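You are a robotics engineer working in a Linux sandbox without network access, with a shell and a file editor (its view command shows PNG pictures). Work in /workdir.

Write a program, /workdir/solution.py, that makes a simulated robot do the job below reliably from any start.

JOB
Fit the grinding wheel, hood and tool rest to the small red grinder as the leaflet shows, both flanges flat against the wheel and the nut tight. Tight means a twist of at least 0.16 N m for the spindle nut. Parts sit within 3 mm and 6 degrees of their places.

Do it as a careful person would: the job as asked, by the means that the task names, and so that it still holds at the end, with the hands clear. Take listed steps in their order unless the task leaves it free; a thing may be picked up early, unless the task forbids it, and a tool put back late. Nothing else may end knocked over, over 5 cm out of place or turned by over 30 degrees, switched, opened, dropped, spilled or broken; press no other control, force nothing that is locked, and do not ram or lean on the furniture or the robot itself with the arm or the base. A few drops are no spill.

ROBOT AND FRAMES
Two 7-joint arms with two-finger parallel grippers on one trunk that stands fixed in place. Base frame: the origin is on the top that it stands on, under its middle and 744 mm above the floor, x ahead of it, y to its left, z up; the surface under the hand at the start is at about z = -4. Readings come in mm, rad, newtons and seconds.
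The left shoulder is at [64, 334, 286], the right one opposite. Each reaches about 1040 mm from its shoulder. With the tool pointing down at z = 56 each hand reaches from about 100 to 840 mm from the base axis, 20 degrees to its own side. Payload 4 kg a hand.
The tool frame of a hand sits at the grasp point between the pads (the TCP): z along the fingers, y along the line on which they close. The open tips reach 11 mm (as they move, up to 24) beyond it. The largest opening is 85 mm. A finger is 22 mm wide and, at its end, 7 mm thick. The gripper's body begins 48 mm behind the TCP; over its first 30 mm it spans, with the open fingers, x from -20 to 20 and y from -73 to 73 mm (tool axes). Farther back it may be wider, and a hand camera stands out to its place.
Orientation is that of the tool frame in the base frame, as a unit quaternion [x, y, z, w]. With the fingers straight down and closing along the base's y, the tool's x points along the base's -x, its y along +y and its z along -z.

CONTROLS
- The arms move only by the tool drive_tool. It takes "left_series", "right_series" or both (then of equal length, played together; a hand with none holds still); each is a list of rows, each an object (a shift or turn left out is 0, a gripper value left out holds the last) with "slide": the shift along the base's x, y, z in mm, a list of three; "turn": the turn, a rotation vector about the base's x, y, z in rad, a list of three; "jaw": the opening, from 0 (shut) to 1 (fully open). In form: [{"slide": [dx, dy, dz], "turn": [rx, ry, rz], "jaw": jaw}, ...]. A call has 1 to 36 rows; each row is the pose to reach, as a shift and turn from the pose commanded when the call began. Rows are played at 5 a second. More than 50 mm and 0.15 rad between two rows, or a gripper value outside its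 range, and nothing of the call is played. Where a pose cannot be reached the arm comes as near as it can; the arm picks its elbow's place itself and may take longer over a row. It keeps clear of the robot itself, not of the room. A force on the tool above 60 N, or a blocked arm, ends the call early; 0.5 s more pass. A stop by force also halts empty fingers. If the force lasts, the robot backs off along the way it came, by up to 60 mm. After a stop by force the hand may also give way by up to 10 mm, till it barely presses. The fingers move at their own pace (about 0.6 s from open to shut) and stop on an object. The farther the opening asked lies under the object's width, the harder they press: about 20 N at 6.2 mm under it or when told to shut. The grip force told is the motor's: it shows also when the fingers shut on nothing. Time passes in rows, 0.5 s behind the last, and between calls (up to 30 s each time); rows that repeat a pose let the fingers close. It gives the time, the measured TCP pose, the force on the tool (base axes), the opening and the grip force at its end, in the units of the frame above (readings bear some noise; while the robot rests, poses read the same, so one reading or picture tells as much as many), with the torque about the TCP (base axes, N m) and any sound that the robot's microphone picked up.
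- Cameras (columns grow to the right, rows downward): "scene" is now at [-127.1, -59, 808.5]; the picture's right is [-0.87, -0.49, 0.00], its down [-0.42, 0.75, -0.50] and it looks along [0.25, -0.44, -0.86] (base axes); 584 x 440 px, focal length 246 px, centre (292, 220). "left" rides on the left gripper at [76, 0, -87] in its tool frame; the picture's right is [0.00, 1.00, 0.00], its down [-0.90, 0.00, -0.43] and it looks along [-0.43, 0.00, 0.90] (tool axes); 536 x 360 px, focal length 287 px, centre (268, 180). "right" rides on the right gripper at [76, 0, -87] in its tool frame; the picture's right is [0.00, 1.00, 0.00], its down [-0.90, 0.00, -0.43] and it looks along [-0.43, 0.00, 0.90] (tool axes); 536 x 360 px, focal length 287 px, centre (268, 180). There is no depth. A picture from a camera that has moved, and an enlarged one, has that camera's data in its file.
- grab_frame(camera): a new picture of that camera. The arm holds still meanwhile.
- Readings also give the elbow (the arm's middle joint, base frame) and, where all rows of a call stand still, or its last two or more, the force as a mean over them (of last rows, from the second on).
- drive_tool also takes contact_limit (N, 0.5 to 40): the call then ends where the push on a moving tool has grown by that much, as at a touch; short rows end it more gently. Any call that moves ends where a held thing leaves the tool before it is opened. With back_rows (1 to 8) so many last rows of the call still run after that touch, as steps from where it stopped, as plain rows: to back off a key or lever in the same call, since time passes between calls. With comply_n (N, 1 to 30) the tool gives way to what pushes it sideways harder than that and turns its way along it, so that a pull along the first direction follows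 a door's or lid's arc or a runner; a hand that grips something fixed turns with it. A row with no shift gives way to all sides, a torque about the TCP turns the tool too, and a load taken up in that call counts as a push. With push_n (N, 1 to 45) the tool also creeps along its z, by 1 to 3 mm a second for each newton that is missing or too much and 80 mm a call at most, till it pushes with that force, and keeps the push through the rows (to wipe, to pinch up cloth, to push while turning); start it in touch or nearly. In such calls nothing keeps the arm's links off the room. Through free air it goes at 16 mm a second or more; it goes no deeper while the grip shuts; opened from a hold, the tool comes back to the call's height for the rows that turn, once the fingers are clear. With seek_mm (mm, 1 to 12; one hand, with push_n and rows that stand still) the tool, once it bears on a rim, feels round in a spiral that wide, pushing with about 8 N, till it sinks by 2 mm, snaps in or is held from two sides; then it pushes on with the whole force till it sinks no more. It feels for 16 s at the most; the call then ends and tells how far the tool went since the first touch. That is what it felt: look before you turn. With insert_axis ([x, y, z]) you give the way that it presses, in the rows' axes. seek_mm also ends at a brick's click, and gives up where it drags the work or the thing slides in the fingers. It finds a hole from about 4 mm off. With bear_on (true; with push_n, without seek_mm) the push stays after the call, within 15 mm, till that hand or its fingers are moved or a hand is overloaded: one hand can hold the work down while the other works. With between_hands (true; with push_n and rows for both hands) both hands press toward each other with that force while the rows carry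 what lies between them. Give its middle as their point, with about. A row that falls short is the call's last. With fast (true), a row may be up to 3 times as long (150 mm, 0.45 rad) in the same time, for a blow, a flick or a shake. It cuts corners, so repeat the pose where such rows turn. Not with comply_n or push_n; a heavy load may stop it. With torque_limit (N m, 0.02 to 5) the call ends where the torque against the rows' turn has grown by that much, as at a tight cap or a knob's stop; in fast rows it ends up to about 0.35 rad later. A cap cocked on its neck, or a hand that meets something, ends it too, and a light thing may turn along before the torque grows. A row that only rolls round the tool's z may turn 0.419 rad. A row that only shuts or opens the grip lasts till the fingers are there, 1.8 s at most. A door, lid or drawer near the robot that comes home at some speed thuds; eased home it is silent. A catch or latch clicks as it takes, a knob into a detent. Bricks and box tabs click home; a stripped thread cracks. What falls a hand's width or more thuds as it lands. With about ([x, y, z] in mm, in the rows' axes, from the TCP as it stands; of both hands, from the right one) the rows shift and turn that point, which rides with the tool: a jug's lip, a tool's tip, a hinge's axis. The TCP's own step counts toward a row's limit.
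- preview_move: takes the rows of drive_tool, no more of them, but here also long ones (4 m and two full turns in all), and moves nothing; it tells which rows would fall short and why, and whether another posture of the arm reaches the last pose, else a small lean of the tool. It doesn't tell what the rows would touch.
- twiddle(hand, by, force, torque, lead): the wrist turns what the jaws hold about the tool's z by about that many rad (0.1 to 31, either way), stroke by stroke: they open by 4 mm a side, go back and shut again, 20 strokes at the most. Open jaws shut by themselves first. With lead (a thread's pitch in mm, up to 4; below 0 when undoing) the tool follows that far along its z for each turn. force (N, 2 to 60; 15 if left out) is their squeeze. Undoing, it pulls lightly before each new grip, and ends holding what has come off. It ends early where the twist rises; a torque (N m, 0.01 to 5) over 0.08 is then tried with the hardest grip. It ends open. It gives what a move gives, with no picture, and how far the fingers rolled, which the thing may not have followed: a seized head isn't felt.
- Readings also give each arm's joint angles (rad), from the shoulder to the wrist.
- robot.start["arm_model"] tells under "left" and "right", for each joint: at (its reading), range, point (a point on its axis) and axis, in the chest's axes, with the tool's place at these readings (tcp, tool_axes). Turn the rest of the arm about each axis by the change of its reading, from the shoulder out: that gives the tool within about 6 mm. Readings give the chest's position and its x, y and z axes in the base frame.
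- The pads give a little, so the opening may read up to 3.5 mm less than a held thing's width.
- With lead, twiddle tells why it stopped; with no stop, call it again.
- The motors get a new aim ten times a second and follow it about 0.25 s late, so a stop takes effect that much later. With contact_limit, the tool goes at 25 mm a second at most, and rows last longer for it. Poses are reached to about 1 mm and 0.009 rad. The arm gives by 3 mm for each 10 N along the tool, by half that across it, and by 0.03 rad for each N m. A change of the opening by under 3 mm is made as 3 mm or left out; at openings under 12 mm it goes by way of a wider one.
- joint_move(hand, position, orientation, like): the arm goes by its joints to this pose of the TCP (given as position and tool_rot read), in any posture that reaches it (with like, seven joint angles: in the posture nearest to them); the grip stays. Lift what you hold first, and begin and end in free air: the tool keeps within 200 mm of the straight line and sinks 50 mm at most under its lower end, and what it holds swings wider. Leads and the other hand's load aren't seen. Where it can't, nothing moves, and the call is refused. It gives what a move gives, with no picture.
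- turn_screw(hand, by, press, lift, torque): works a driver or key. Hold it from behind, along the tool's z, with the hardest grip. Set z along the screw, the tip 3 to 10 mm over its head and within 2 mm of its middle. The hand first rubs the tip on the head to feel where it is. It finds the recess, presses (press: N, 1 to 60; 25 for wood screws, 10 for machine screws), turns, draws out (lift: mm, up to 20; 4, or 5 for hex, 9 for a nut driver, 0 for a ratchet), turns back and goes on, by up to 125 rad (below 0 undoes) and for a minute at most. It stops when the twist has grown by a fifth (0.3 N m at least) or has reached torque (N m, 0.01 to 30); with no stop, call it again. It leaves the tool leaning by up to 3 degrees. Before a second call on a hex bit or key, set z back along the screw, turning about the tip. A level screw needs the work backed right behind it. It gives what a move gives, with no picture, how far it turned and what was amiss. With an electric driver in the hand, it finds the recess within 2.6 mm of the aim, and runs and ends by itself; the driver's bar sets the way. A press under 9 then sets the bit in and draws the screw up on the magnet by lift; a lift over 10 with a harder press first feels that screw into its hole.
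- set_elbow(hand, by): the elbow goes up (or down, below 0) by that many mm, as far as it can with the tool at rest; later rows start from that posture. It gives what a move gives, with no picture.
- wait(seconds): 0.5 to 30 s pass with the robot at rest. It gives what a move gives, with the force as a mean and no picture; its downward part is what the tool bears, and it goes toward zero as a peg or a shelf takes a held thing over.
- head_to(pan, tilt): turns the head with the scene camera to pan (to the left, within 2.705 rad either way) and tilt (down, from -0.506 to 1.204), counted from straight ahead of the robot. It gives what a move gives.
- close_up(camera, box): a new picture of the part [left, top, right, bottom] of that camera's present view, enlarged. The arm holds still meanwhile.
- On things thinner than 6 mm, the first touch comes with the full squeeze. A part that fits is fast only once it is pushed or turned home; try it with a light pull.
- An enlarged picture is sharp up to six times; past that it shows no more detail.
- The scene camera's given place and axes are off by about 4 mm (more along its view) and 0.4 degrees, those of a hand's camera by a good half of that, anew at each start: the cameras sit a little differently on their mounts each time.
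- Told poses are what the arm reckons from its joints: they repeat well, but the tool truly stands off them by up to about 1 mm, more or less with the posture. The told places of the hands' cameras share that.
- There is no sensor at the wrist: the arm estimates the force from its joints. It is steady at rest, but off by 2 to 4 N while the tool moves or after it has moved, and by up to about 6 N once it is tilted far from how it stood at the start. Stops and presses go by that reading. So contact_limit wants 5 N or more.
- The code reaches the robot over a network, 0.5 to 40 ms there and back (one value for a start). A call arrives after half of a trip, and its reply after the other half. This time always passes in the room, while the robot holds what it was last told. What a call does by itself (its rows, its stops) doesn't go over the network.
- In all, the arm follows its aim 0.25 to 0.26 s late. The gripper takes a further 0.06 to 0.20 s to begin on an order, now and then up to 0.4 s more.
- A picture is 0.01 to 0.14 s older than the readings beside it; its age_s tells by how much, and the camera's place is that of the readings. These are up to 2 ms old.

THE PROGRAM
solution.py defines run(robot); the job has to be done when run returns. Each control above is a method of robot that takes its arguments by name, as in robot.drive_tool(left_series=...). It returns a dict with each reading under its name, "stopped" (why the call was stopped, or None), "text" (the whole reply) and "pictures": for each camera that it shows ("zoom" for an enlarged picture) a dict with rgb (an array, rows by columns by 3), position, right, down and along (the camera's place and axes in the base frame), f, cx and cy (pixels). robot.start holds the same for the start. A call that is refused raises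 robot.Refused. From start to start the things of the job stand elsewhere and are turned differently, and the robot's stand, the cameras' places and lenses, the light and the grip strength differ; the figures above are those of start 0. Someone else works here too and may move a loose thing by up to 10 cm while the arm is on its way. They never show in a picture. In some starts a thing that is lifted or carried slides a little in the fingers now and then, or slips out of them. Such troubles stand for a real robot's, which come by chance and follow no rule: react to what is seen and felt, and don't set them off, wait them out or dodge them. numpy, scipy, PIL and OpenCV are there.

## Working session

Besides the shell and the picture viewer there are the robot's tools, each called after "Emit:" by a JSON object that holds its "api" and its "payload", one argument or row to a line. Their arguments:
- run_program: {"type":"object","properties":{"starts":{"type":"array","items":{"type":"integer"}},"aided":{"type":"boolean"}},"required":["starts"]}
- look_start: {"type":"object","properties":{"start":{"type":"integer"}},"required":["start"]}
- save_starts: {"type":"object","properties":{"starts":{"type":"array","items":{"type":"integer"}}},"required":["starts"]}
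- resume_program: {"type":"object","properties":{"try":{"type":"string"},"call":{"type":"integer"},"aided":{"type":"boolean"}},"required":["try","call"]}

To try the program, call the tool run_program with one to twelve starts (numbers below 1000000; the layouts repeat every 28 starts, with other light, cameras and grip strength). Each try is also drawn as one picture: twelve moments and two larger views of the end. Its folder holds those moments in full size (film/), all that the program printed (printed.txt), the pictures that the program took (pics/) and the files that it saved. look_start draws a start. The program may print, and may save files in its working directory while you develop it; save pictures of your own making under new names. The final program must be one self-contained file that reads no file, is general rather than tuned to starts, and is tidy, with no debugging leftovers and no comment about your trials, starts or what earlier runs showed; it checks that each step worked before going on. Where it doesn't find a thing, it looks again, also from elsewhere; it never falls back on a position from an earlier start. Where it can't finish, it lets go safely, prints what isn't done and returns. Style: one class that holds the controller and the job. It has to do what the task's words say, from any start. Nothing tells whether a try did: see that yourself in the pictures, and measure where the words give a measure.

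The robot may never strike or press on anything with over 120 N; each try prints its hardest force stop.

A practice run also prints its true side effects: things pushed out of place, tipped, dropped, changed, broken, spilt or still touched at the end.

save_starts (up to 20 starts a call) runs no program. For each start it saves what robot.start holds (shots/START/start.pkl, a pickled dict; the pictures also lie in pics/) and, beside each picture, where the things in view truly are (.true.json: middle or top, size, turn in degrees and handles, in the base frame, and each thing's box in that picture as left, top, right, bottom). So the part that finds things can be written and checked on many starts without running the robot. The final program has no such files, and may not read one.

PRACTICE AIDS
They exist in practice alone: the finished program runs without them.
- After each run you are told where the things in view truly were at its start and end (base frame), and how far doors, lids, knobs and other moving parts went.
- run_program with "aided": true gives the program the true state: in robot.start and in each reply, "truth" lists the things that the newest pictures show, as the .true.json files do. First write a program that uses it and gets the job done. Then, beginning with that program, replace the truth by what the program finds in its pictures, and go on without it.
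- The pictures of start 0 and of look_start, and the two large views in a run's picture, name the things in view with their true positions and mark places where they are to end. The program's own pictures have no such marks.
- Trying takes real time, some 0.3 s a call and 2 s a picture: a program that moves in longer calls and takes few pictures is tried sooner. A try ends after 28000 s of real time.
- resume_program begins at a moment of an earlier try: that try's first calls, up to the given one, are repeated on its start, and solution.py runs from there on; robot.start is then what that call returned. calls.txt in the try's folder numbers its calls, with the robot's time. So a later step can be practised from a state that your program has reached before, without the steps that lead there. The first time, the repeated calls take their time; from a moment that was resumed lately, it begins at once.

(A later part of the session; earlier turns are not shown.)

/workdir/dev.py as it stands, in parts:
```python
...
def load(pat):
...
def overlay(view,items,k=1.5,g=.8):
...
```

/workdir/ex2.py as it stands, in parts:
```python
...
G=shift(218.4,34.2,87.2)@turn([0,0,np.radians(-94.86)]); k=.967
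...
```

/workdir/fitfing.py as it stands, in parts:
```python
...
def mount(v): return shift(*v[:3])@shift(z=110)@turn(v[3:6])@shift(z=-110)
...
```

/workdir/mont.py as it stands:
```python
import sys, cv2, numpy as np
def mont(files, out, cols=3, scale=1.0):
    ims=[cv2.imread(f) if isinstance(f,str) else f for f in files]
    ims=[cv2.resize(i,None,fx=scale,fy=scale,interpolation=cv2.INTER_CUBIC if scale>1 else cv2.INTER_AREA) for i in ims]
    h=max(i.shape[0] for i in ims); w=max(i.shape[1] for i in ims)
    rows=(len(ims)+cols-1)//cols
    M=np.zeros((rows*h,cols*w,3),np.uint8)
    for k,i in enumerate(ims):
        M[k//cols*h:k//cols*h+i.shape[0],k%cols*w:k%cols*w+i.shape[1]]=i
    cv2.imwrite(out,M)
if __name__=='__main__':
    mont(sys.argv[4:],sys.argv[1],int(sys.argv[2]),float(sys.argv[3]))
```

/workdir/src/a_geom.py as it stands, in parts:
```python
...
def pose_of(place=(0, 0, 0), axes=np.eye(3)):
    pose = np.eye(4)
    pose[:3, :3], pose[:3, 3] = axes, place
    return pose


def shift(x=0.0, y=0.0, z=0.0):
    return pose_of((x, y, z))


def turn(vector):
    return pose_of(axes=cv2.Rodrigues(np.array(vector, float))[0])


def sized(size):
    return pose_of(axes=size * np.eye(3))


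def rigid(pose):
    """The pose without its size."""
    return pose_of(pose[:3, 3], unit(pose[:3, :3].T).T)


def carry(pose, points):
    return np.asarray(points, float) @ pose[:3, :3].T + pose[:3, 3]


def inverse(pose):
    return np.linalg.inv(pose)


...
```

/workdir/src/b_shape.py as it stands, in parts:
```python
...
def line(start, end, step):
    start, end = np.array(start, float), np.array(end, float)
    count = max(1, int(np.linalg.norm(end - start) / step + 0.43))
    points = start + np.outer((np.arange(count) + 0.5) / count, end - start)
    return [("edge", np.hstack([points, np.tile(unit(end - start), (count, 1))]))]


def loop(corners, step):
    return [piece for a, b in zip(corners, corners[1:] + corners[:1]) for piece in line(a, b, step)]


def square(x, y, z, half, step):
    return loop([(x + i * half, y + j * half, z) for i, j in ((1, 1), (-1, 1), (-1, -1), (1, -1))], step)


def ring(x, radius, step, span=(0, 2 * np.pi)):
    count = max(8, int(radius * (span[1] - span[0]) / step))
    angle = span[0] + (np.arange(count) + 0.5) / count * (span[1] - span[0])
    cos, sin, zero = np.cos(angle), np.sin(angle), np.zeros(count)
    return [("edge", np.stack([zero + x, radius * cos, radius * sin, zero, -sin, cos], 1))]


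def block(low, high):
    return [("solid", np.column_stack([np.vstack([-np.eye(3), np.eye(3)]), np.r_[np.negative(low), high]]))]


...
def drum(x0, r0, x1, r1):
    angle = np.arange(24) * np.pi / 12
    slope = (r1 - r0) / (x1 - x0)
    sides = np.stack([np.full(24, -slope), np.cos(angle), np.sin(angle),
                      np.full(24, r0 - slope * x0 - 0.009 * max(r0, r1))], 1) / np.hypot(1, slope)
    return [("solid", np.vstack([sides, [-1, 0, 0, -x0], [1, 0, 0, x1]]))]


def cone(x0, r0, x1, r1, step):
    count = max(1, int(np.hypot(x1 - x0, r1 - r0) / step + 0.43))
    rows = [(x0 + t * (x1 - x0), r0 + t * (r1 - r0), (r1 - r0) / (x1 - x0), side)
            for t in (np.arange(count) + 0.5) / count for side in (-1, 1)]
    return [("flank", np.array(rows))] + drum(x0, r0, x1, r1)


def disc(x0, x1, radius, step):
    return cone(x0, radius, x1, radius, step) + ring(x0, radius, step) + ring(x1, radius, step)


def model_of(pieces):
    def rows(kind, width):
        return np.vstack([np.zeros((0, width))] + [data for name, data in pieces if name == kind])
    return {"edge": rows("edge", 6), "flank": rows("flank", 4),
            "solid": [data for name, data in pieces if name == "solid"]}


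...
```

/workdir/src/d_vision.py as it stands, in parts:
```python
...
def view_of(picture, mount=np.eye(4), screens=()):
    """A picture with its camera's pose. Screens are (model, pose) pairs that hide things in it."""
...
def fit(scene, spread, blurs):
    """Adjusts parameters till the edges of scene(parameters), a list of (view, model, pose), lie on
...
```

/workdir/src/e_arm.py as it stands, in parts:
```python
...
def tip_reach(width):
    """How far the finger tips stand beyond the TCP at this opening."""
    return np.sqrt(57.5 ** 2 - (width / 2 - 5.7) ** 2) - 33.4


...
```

View /workdir/tmp/m.png

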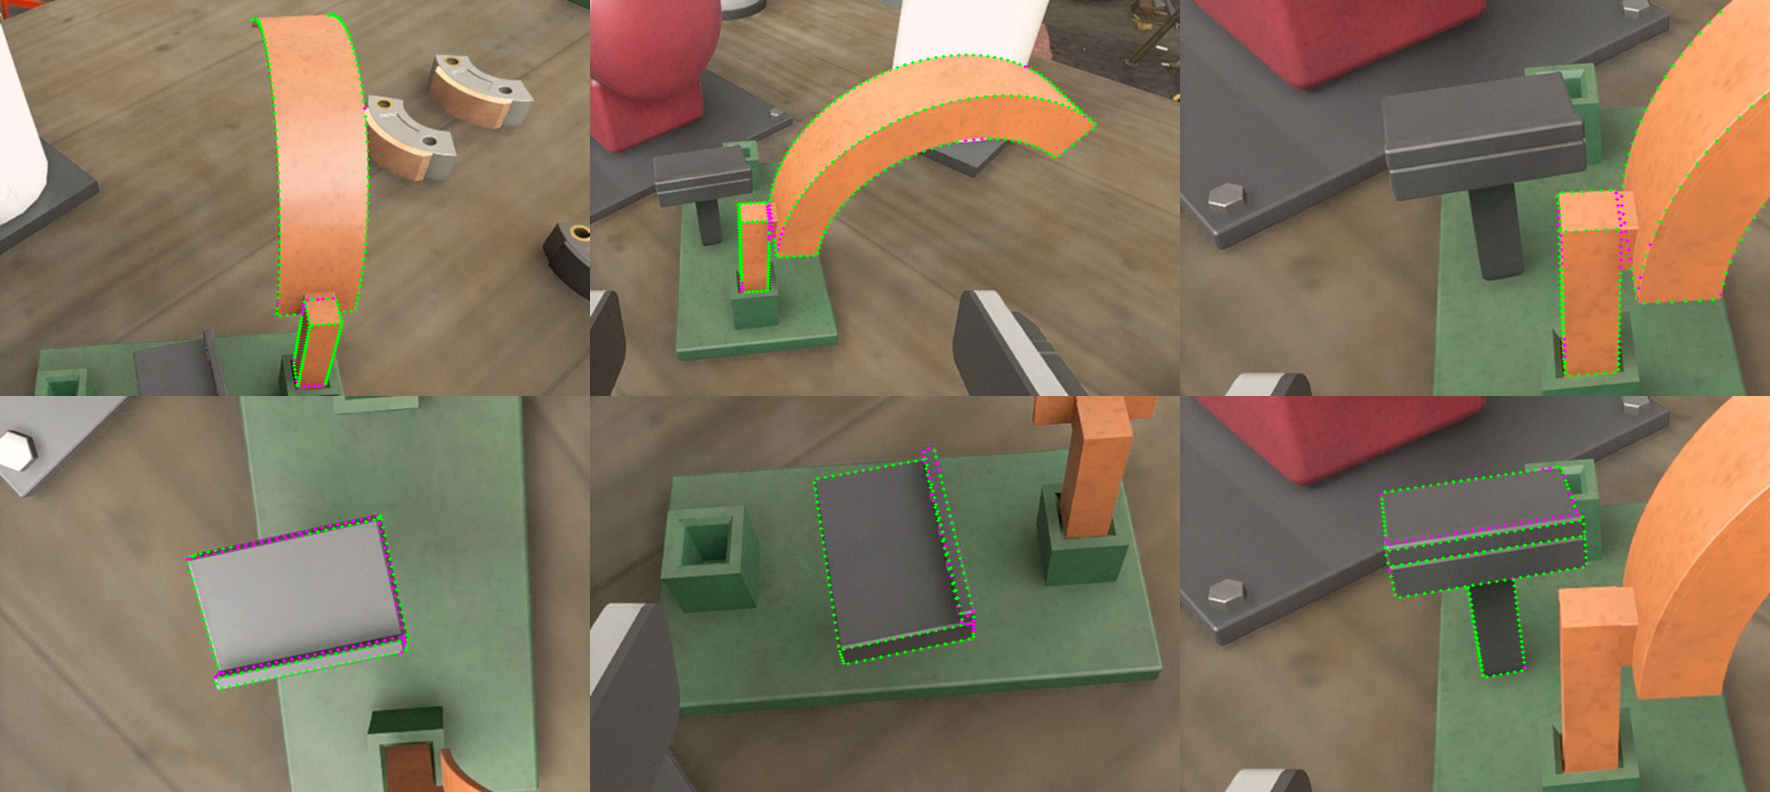

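```bash
cd /workdir; cat > src/c_kit.py <<'E'
# ---------------------------------------------------------------- the kit, at its nominal size
# The grinder's frame has its origin in the spindle's shoulder, x out along the spindle and z up.
# Every part's frame lies parallel to it once the part is fitted.

THREAD_START, SPINDLE_END = 64.5, 67.3
SOCKET_X, SOCKET_Y, SOCKET_TOP = 32.0, 82.5, -31.5
PLATE_TOP, BENCH_TOP = -93.0, -99.0


def grinder_model():
    pieces = cone(0, 6.35, 48, 6.35, 2) + ring(48, 6.35, 1.5) + drum(48, 6.35, THREAD_START, 6.35)
    pieces += cone(THREAD_START, 5, SPINDLE_END, 5, 1) + ring(SPINDLE_END, 5, 1) + disc(-12, 0, 9.5, 2)
    pieces += cone(-26, 22.1, -12, 19.05, 2) + ring(-12, 19.05, 3) + ring(-26, 22.1, 3)
    pieces += cone(-39.5, 46, -26, 22.1, 5) + drum(-48, 50.2, -39.5, 46)
    pieces += cone(-190, 50.2, -48, 50.2, 6) + drum(-208, 35, -190, 50.2)
    pieces += block((-170, -39, PLATE_TOP), (-60, 39, -30)) + block((-28, -8, 22), (-12, 8, 37))
    for y in (-SOCKET_Y, SOCKET_Y):
        pieces += box((SOCKET_X - 11, y - 11, PLATE_TOP), (SOCKET_X + 11, y + 11, SOCKET_TOP), 3)
        pieces += square(SOCKET_X, y, SOCKET_TOP, 7.7, 2)
    corners = [(x, y, PLATE_TOP) for x, y in ((59.5, 94.8), (-211, 94.8), (-211, -94.8), (59.5, -94.8))]
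    return model_of(pieces + loop(corners, 6))


def bored(pieces, faces, bore):
    return model_of(pieces + ring(faces[0], bore, 1.2) + ring(faces[1], bore, 1.2))


def hood_model():
    span = (0.012, 2.176)
    pieces = ring(-16, 74, 3, span) + ring(16, 74, 3, span) + ring(-16, 56.8, 3, span)
    for angle in span:
        out = np.array([0, np.cos(angle), np.sin(angle)])
        pieces += line(74 * out - 16 * X, 74 * out + 16 * X, 2) + line(74 * out - 16 * X, 57 * out - 16 * X, 3)
    cuts = np.linspace(*span, 17)
    for start, end in zip(cuts, cuts[1:]):
        out = np.array([0, np.cos((start + end) / 2), np.sin((start + end) / 2)])
        for inner, x in ((71, 16), (57.1, -14)):
            pieces.append(("solid", np.array([
                [*out, 73.75], [*-out, -inner], [-1, 0, 0, 16], [1, 0, 0, x],
                [0, np.sin(start), -np.cos(start), 0.04], [0, -np.sin(end), np.cos(end), 0.04]])))
    return model_of(pieces + box((-6, SOCKET_Y - 6, -54.5), (6, SOCKET_Y + 6, 13), 3))


GRINDER = grinder_model()
COLLAR = bored(disc(-6.75, 6.75, 11.5, 1.2), (-6.75, 6.75), 7.3)
BUSH = bored(disc(-7, 7, 9.8, 1.2) + ring(-7.8, 9, 1.2) + ring(7.8, 9, 1.2) + drum(-7.8, 9, 7.8, 9),
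             (-7.8, 7.8), 7.3)
FLANGE = bored(disc(-2.5, 2.5, 24, 2) + disc(2.5, 7.5, 12.1, 1.5), (-2.5, 7.5), 7.3)
NUT = bored(cone(-5.5, 16.8, 5.5, 16.8, 1.5) + ring(-6.5, 15.8, 1.5) + ring(6.5, 15.8, 1.5)
            + drum(-6.5, 15.8, 6.5, 15.8), (-6.5, 6.5), 6.25)
WHEEL = bored(disc(-8, 8, 62.5, 4), (-8, 8), 10.5)
HOOD = hood_model()
REST = model_of(box((-24, -16, -10), (24, 16, 0), 2) + box((-24, -16, 0), (24, -13.2, 4.8), 2)
                + box((-6, -5.5, -53), (6, 6.5, -10), 2))


E
python3 - <<'E'
from dev import *
from fitfing import mount
from fitgr import hand
m0=np.array([-.67,.54,5.45,.001,.0048,-.007])
DOWN=turn([np.pi,0,0]); G=shift(218.4,34.2,87.2)@turn([0,0,np.radians(-94.86)]); k=.967
def hand(w):
    t=tip_reach(w)
    return model_of([b for s in(-1,1) for b in block((-11.5,min(s*(w/2-.3),s*(w/2+14)),t-40),(11.5,max(s*(w/2-.3),s*(w/2+14)),t+.5))+block((-21,min(s*(w/2),s*90),-70),(21,max(s*w/2,s*90),t-32))])
L=load('runs/010*/s*.pkl'); M=load('runs/012*/s*.pkl'); ims=[]
for P,m,g in [(L[0],COLLAR,DOWN@shift(z=4.5-tip_reach(22))),(L[2],FLANGE,turn([0,0,np.pi])@DOWN@shift(z=9-tip_reach(46))),(L[4],BUSH,shift(5)@DOWN@shift(z=3-tip_reach(19))),(M[0],WHEEL,shift(z=40)@DOWN@turn([0,0,-np.pi/2])@shift(z=-tip_reach(15)+12)),(M[3],FLANGE,shift(9)@DOWN@shift(z=9-tip_reach(46))),(M[7],NUT,shift(3)@DOWN@shift(z=8-tip_reach(32)))]:
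    T=pose_of(P['tp'],P['tR']); p0=T@inverse(g)@sized(k)
    v=view_of(P,mount(m0),[(hand(P['w']),T),(m,p0)])
    sc=lambda x:[(v,m,p0@shift(*x[:3])@turn([0,*x[3:5]])),(v,GRINDER,G@shift(*x[5:])@sized(k))]
    x,c=fit(sc,[2,1,2,.05,.02,1,1,1],[2,1.5,1,.6,.3,.15,.1]); print(x,c[:,0]/c[:,1],carry(inverse(rigid(sc(x)[1][2])),sc(x)[0][2][:3,3]),carry(inverse(G),p0[:3,3]))
    ims.append(overlay(v,[e[1:] for e in sc(x)],1))
mont(ims,'tmp/m.png',3)
E
```

```text
[-1.08  0.42 -0.01 -0.   -0.01 -1.06  0.95  1.44] [0.77 0.63] [79.04 -0.13 -1.41] [79.03  0.42  0.04]
[ 1.03  0.22  0.78  0.    0.   -0.85  0.69  0.95] [0.92 0.74] [79.15 -0.81 -0.43] [79.29  0.1  -0.24]
[-0.59  0.31  0.09  0.01 -0.01 -0.75  0.57  1.19] [0.85 0.59] [79.66 -0.9  -1.69] [79.48 -0.63 -0.58]
[ 1.    0.25 -0.5  -0.02  0.01 -0.84 -0.21  0.88] [0.8  0.65] [80.93  0.86 -0.54] [79.13  0.41  0.83]
[ 0.41 -0.17 -1.24 -0.   -0.   -0.81 -0.52  0.7 ] [0.79 0.53] [81.5   0.54 -1.12] [80.29  0.18  0.78]
[ 0.14 -0.02 -1.92  0.    0.   -1.1   0.8   0.06] [0.95 0.45] [80.41 -0.6  -0.89] [79.18  0.21  1.03]
```

View /workdir/tmp/m.png

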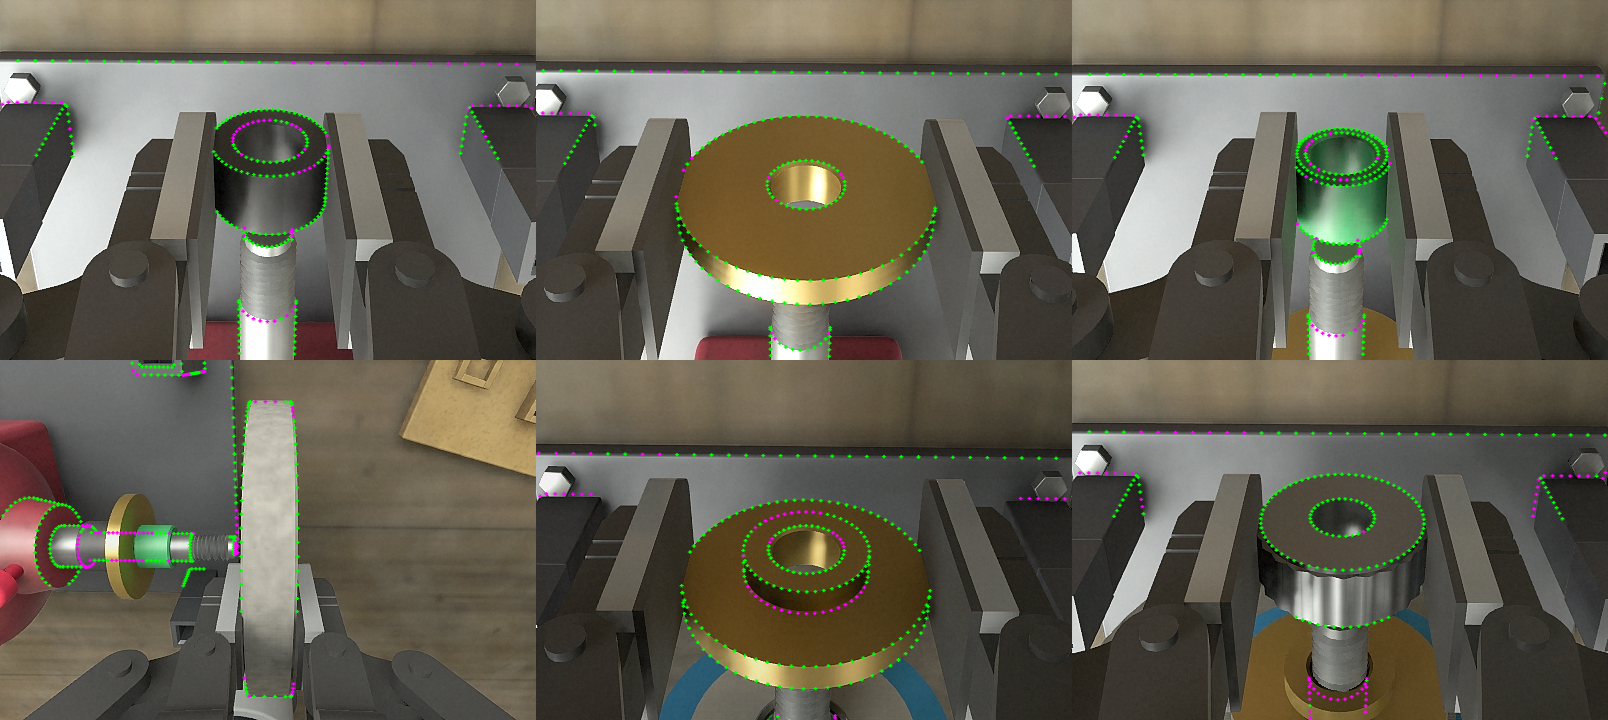

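```bash
cd /workdir && ls && cat src/a_geom.py src/b_shape.py src/c_kit.py
```

```text
base.py
dev.py
ex1.py
ex2.py
fitfing.py
fitgr.py
fithd.py
fitrk.py
mont.py
pics
runs
shots
show.py
solution.py
src
start0
tab.py
tmp
"""Fits the grinding wheel, the hood and the tool rest to the small grinder.

Things are found by laying edge models of them over the hand cameras' pictures.
Lengths are in mm and angles in rad. A pose is a 4 x 4 matrix; that of a part of
the kit also carries the kit's size, which is measured on the grinder.
"""
import itertools

import cv2
import numpy as np
from scipy.spatial.transform import Rotation

X, Y, Z = np.eye(3)
HANDS = ("right", "left")


# ---------------------------------------------------------------- poses

def unit(v):
    return v / np.maximum(np.linalg.norm(v, axis=-1, keepdims=True), 1e-12)


def wrap(angle):
    return (angle + np.pi) % (2 * np.pi) - np.pi


def pose_of(place=(0, 0, 0), axes=np.eye(3)):
    pose = np.eye(4)
    pose[:3, :3], pose[:3, 3] = axes, place
    return pose


def shift(x=0.0, y=0.0, z=0.0):
    return pose_of((x, y, z))


def turn(vector):
    return pose_of(axes=cv2.Rodrigues(np.array(vector, float))[0])


def sized(size):
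    return pose_of(axes=size * np.eye(3))


def rigid(pose):
    """The pose without its size."""
    return pose_of(pose[:3, 3], unit(pose[:3, :3].T).T)


def carry(pose, points):
    return np.asarray(points, float) @ pose[:3, :3].T + pose[:3, 3]


def inverse(pose):
    return np.linalg.inv(pose)


def heading(pose):
    return np.arctan2(pose[1, 0], pose[0, 0])


def difference(start, goal):
    """The shift and the rotation vector, in base axes, that lead from one pose to another."""
    spin = rigid(goal)[:3, :3] @ rigid(start)[:3, :3].T
    return goal[:3, 3] - start[:3, 3], Rotation.from_matrix(spin).as_rotvec()


def nudged(pose, slide, spin=(0, 0, 0)):
    """The pose shifted, and turned about its own origin, in base axes."""
    return pose_of(pose[:3, 3] + slide, turn(spin)[:3, :3] @ pose[:3, :3])


# ---------------------------------------------------------------- edge models
# A model is made of pieces: "edge" rows are points with their tangents, "flank"
# rows lie on a surface round the x axis, and a "solid" is a convex body that hides.

def line(start, end, step):
    start, end = np.array(start, float), np.array(end, float)
    count = max(1, int(np.linalg.norm(end - start) / step + 0.43))
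    points = start + np.outer((np.arange(count) + 0.5) / count, end - start)
    return [("edge", np.hstack([points, np.tile(unit(end - start), (count, 1))]))]


def loop(corners, step):
    return [piece for a, b in zip(corners, corners[1:] + corners[:1]) for piece in line(a, b, step)]


def square(x, y, z, half, step):
    return loop([(x + i * half, y + j * half, z) for i, j in ((1, 1), (-1, 1), (-1, -1), (1, -1))], step)


def ring(x, radius, step, span=(0, 2 * np.pi)):
    count = max(8, int(radius * (span[1] - span[0]) / step))
    angle = span[0] + (np.arange(count) + 0.5) / count * (span[1] - span[0])
    cos, sin, zero = np.cos(angle), np.sin(angle), np.zeros(count)
    return [("edge", np.stack([zero + x, radius * cos, radius * sin, zero, -sin, cos], 1))]


def block(low, high):
    return [("solid", np.column_stack([np.vstack([-np.eye(3), np.eye(3)]), np.r_[np.negative(low), high]]))]


def box(low, high, step):
    pieces = block(low, high)
    for corner in itertools.product((0, 1), repeat=3):
        for axis in np.flatnonzero(np.array(corner) == 0):
            start = np.where(corner, high, low).astype(float)
            pieces += line(start, start + np.eye(3)[axis] * (high[axis] - low[axis]), step)
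    return pieces


def drum(x0, r0, x1, r1):
    angle = np.arange(24) * np.pi / 12
    slope = (r1 - r0) / (x1 - x0)
    sides = np.stack([np.full(24, -slope), np.cos(angle), np.sin(angle),
                      np.full(24, r0 - slope * x0 - 0.009 * max(r0, r1))], 1) / np.hypot(1, slope)
    return [("solid", np.vstack([sides, [-1, 0, 0, -x0], [1, 0, 0, x1]]))]


def cone(x0, r0, x1, r1, step):
    count = max(1, int(np.hypot(x1 - x0, r1 - r0) / step + 0.43))
    rows = [(x0 + t * (x1 - x0), r0 + t * (r1 - r0), (r1 - r0) / (x1 - x0), side)
            for t in (np.arange(count) + 0.5) / count for side in (-1, 1)]
    return [("flank", np.array(rows))] + drum(x0, r0, x1, r1)


def disc(x0, x1, radius, step):
    return cone(x0, radius, x1, radius, step) + ring(x0, radius, step) + ring(x1, radius, step)


def model_of(pieces):
    def rows(kind, width):
        return np.vstack([np.zeros((0, width))] + [data for name, data in pieces if name == kind])
    return {"edge": rows("edge", 6), "flank": rows("flank", 4),
            "solid": [data for name, data in pieces if name == "solid"]}


def hidden(model, points, eye):
    """Which points the model's solids hide from the eye, all in the model's frame."""
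    covered = np.zeros(len(points), bool)
    for planes in model["solid"]:
        out = points @ planes[:, :3].T - planes[:, 3] + 0.05
        rate = (eye - points) @ planes[:, :3].T
        cross = -out / np.where(np.abs(rate) < 1e-9, 1e-9, rate)
        enter = np.where(rate <= -1e-9, cross, 0).max(1).clip(0)
        covered |= enter < np.where(rate > -1e-9, cross, 1).min(1).clip(None, 1)
    return covered


def outline(model, eye):
    """Points and tangents of the edges that the eye sees, in the model's frame."""
    x, radius, slope, side = model["flank"].T
    cos = (radius + slope * (eye[0] - x)) / max(np.hypot(eye[1], eye[2]), 1e-6)
    angle = np.arctan2(eye[2], eye[1]) + side * np.arccos(cos.clip(-1, 1))
    flank = np.stack([x, radius * np.cos(angle), radius * np.sin(angle),
                      np.ones_like(x), slope * np.cos(angle), slope * np.sin(angle)], 1)
    rows = np.vstack([model["edge"], flank[np.abs(cos) < 0.98]])
    rows = rows[~hidden(model, rows[:, :3], eye)]
    return rows[:, :3], rows[:, 3:]


# ---------------------------------------------------------------- the kit, at its nominal size
# The grinder's frame has its origin in the spindle's shoulder, x out along the spindle and z up.
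# Every part's frame lies parallel to it once the part is fitted.

THREAD_START, SPINDLE_END = 64.5, 67.3
SOCKET_X, SOCKET_Y, SOCKET_TOP = 32.0, 82.5, -31.5
PLATE_TOP, BENCH_TOP = -93.0, -99.0


def grinder_model():
    pieces = cone(0, 6.35, 48, 6.35, 2) + ring(48, 6.35, 1.5) + drum(48, 6.35, THREAD_START, 6.35)
    pieces += cone(THREAD_START, 5, SPINDLE_END, 5, 1) + ring(SPINDLE_END, 5, 1) + disc(-12, 0, 9.5, 2)
    pieces += cone(-26, 22.1, -12, 19.05, 2) + ring(-12, 19.05, 3) + ring(-26, 22.1, 3)
    pieces += cone(-39.5, 46, -26, 22.1, 5) + drum(-48, 50.2, -39.5, 46)
    pieces += cone(-190, 50.2, -48, 50.2, 6) + drum(-208, 35, -190, 50.2)
    pieces += block((-170, -39, PLATE_TOP), (-60, 39, -30)) + block((-28, -8, 22), (-12, 8, 37))
    for y in (-SOCKET_Y, SOCKET_Y):
        pieces += box((SOCKET_X - 11, y - 11, PLATE_TOP), (SOCKET_X + 11, y + 11, SOCKET_TOP), 3)
        pieces += square(SOCKET_X, y, SOCKET_TOP, 7.7, 2)
    corners = [(x, y, PLATE_TOP) for x, y in ((59.5, 94.8), (-211, 94.8), (-211, -94.8), (59.5, -94.8))]
    return model_of(pieces + loop(corners, 6))


def bored(pieces, faces, bore):
    return model_of(pieces + ring(faces[0], bore, 1.2) + ring(faces[1], bore, 1.2))


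def hood_model():
    span = (0.012, 2.176)
    pieces = ring(-16, 74, 3, span) + ring(16, 74, 3, span) + ring(-16, 56.8, 3, span)
    for angle in span:
        out = np.array([0, np.cos(angle), np.sin(angle)])
        pieces += line(74 * out - 16 * X, 74 * out + 16 * X, 2) + line(74 * out - 16 * X, 57 * out - 16 * X, 3)
    cuts = np.linspace(*span, 17)
    for start, end in zip(cuts, cuts[1:]):
        out = np.array([0, np.cos((start + end) / 2), np.sin((start + end) / 2)])
        for inner, x in ((71, 16), (57.1, -14)):
            pieces.append(("solid", np.array([
                [*out, 73.75], [*-out, -inner], [-1, 0, 0, 16], [1, 0, 0, x],
                [0, np.sin(start), -np.cos(start), 0.04], [0, -np.sin(end), np.cos(end), 0.04]])))
    return model_of(pieces + box((-6, SOCKET_Y - 6, -54.5), (6, SOCKET_Y + 6, 13), 3))


GRINDER = grinder_model()
COLLAR = bored(disc(-6.75, 6.75, 11.5, 1.2), (-6.75, 6.75), 7.3)
BUSH = bored(disc(-7, 7, 9.8, 1.2) + ring(-7.8, 9, 1.2) + ring(7.8, 9, 1.2) + drum(-7.8, 9, 7.8, 9),
             (-7.8, 7.8), 7.3)
FLANGE = bored(disc(-2.5, 2.5, 24, 2) + disc(2.5, 7.5, 12.1, 1.5), (-2.5, 7.5), 7.3)
NUT = bored(cone(-5.5, 16.8, 5.5, 16.8, 1.5) + ring(-6.5, 15.8, 1.5) + ring(6.5, 15.8, 1.5)
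            + drum(-6.5, 15.8, 6.5, 15.8), (-6.5, 6.5), 6.25)
WHEEL = bored(disc(-8, 8, 62.5, 4), (-8, 8), 10.5)
HOOD = hood_model()
REST = model_of(box((-24, -16, -10), (24, 16, 0), 2) + box((-24, -16, 0), (24, -13.2, 4.8), 2)
                + box((-6, -5.5, -53), (6, 6.5, -10), 2))
```

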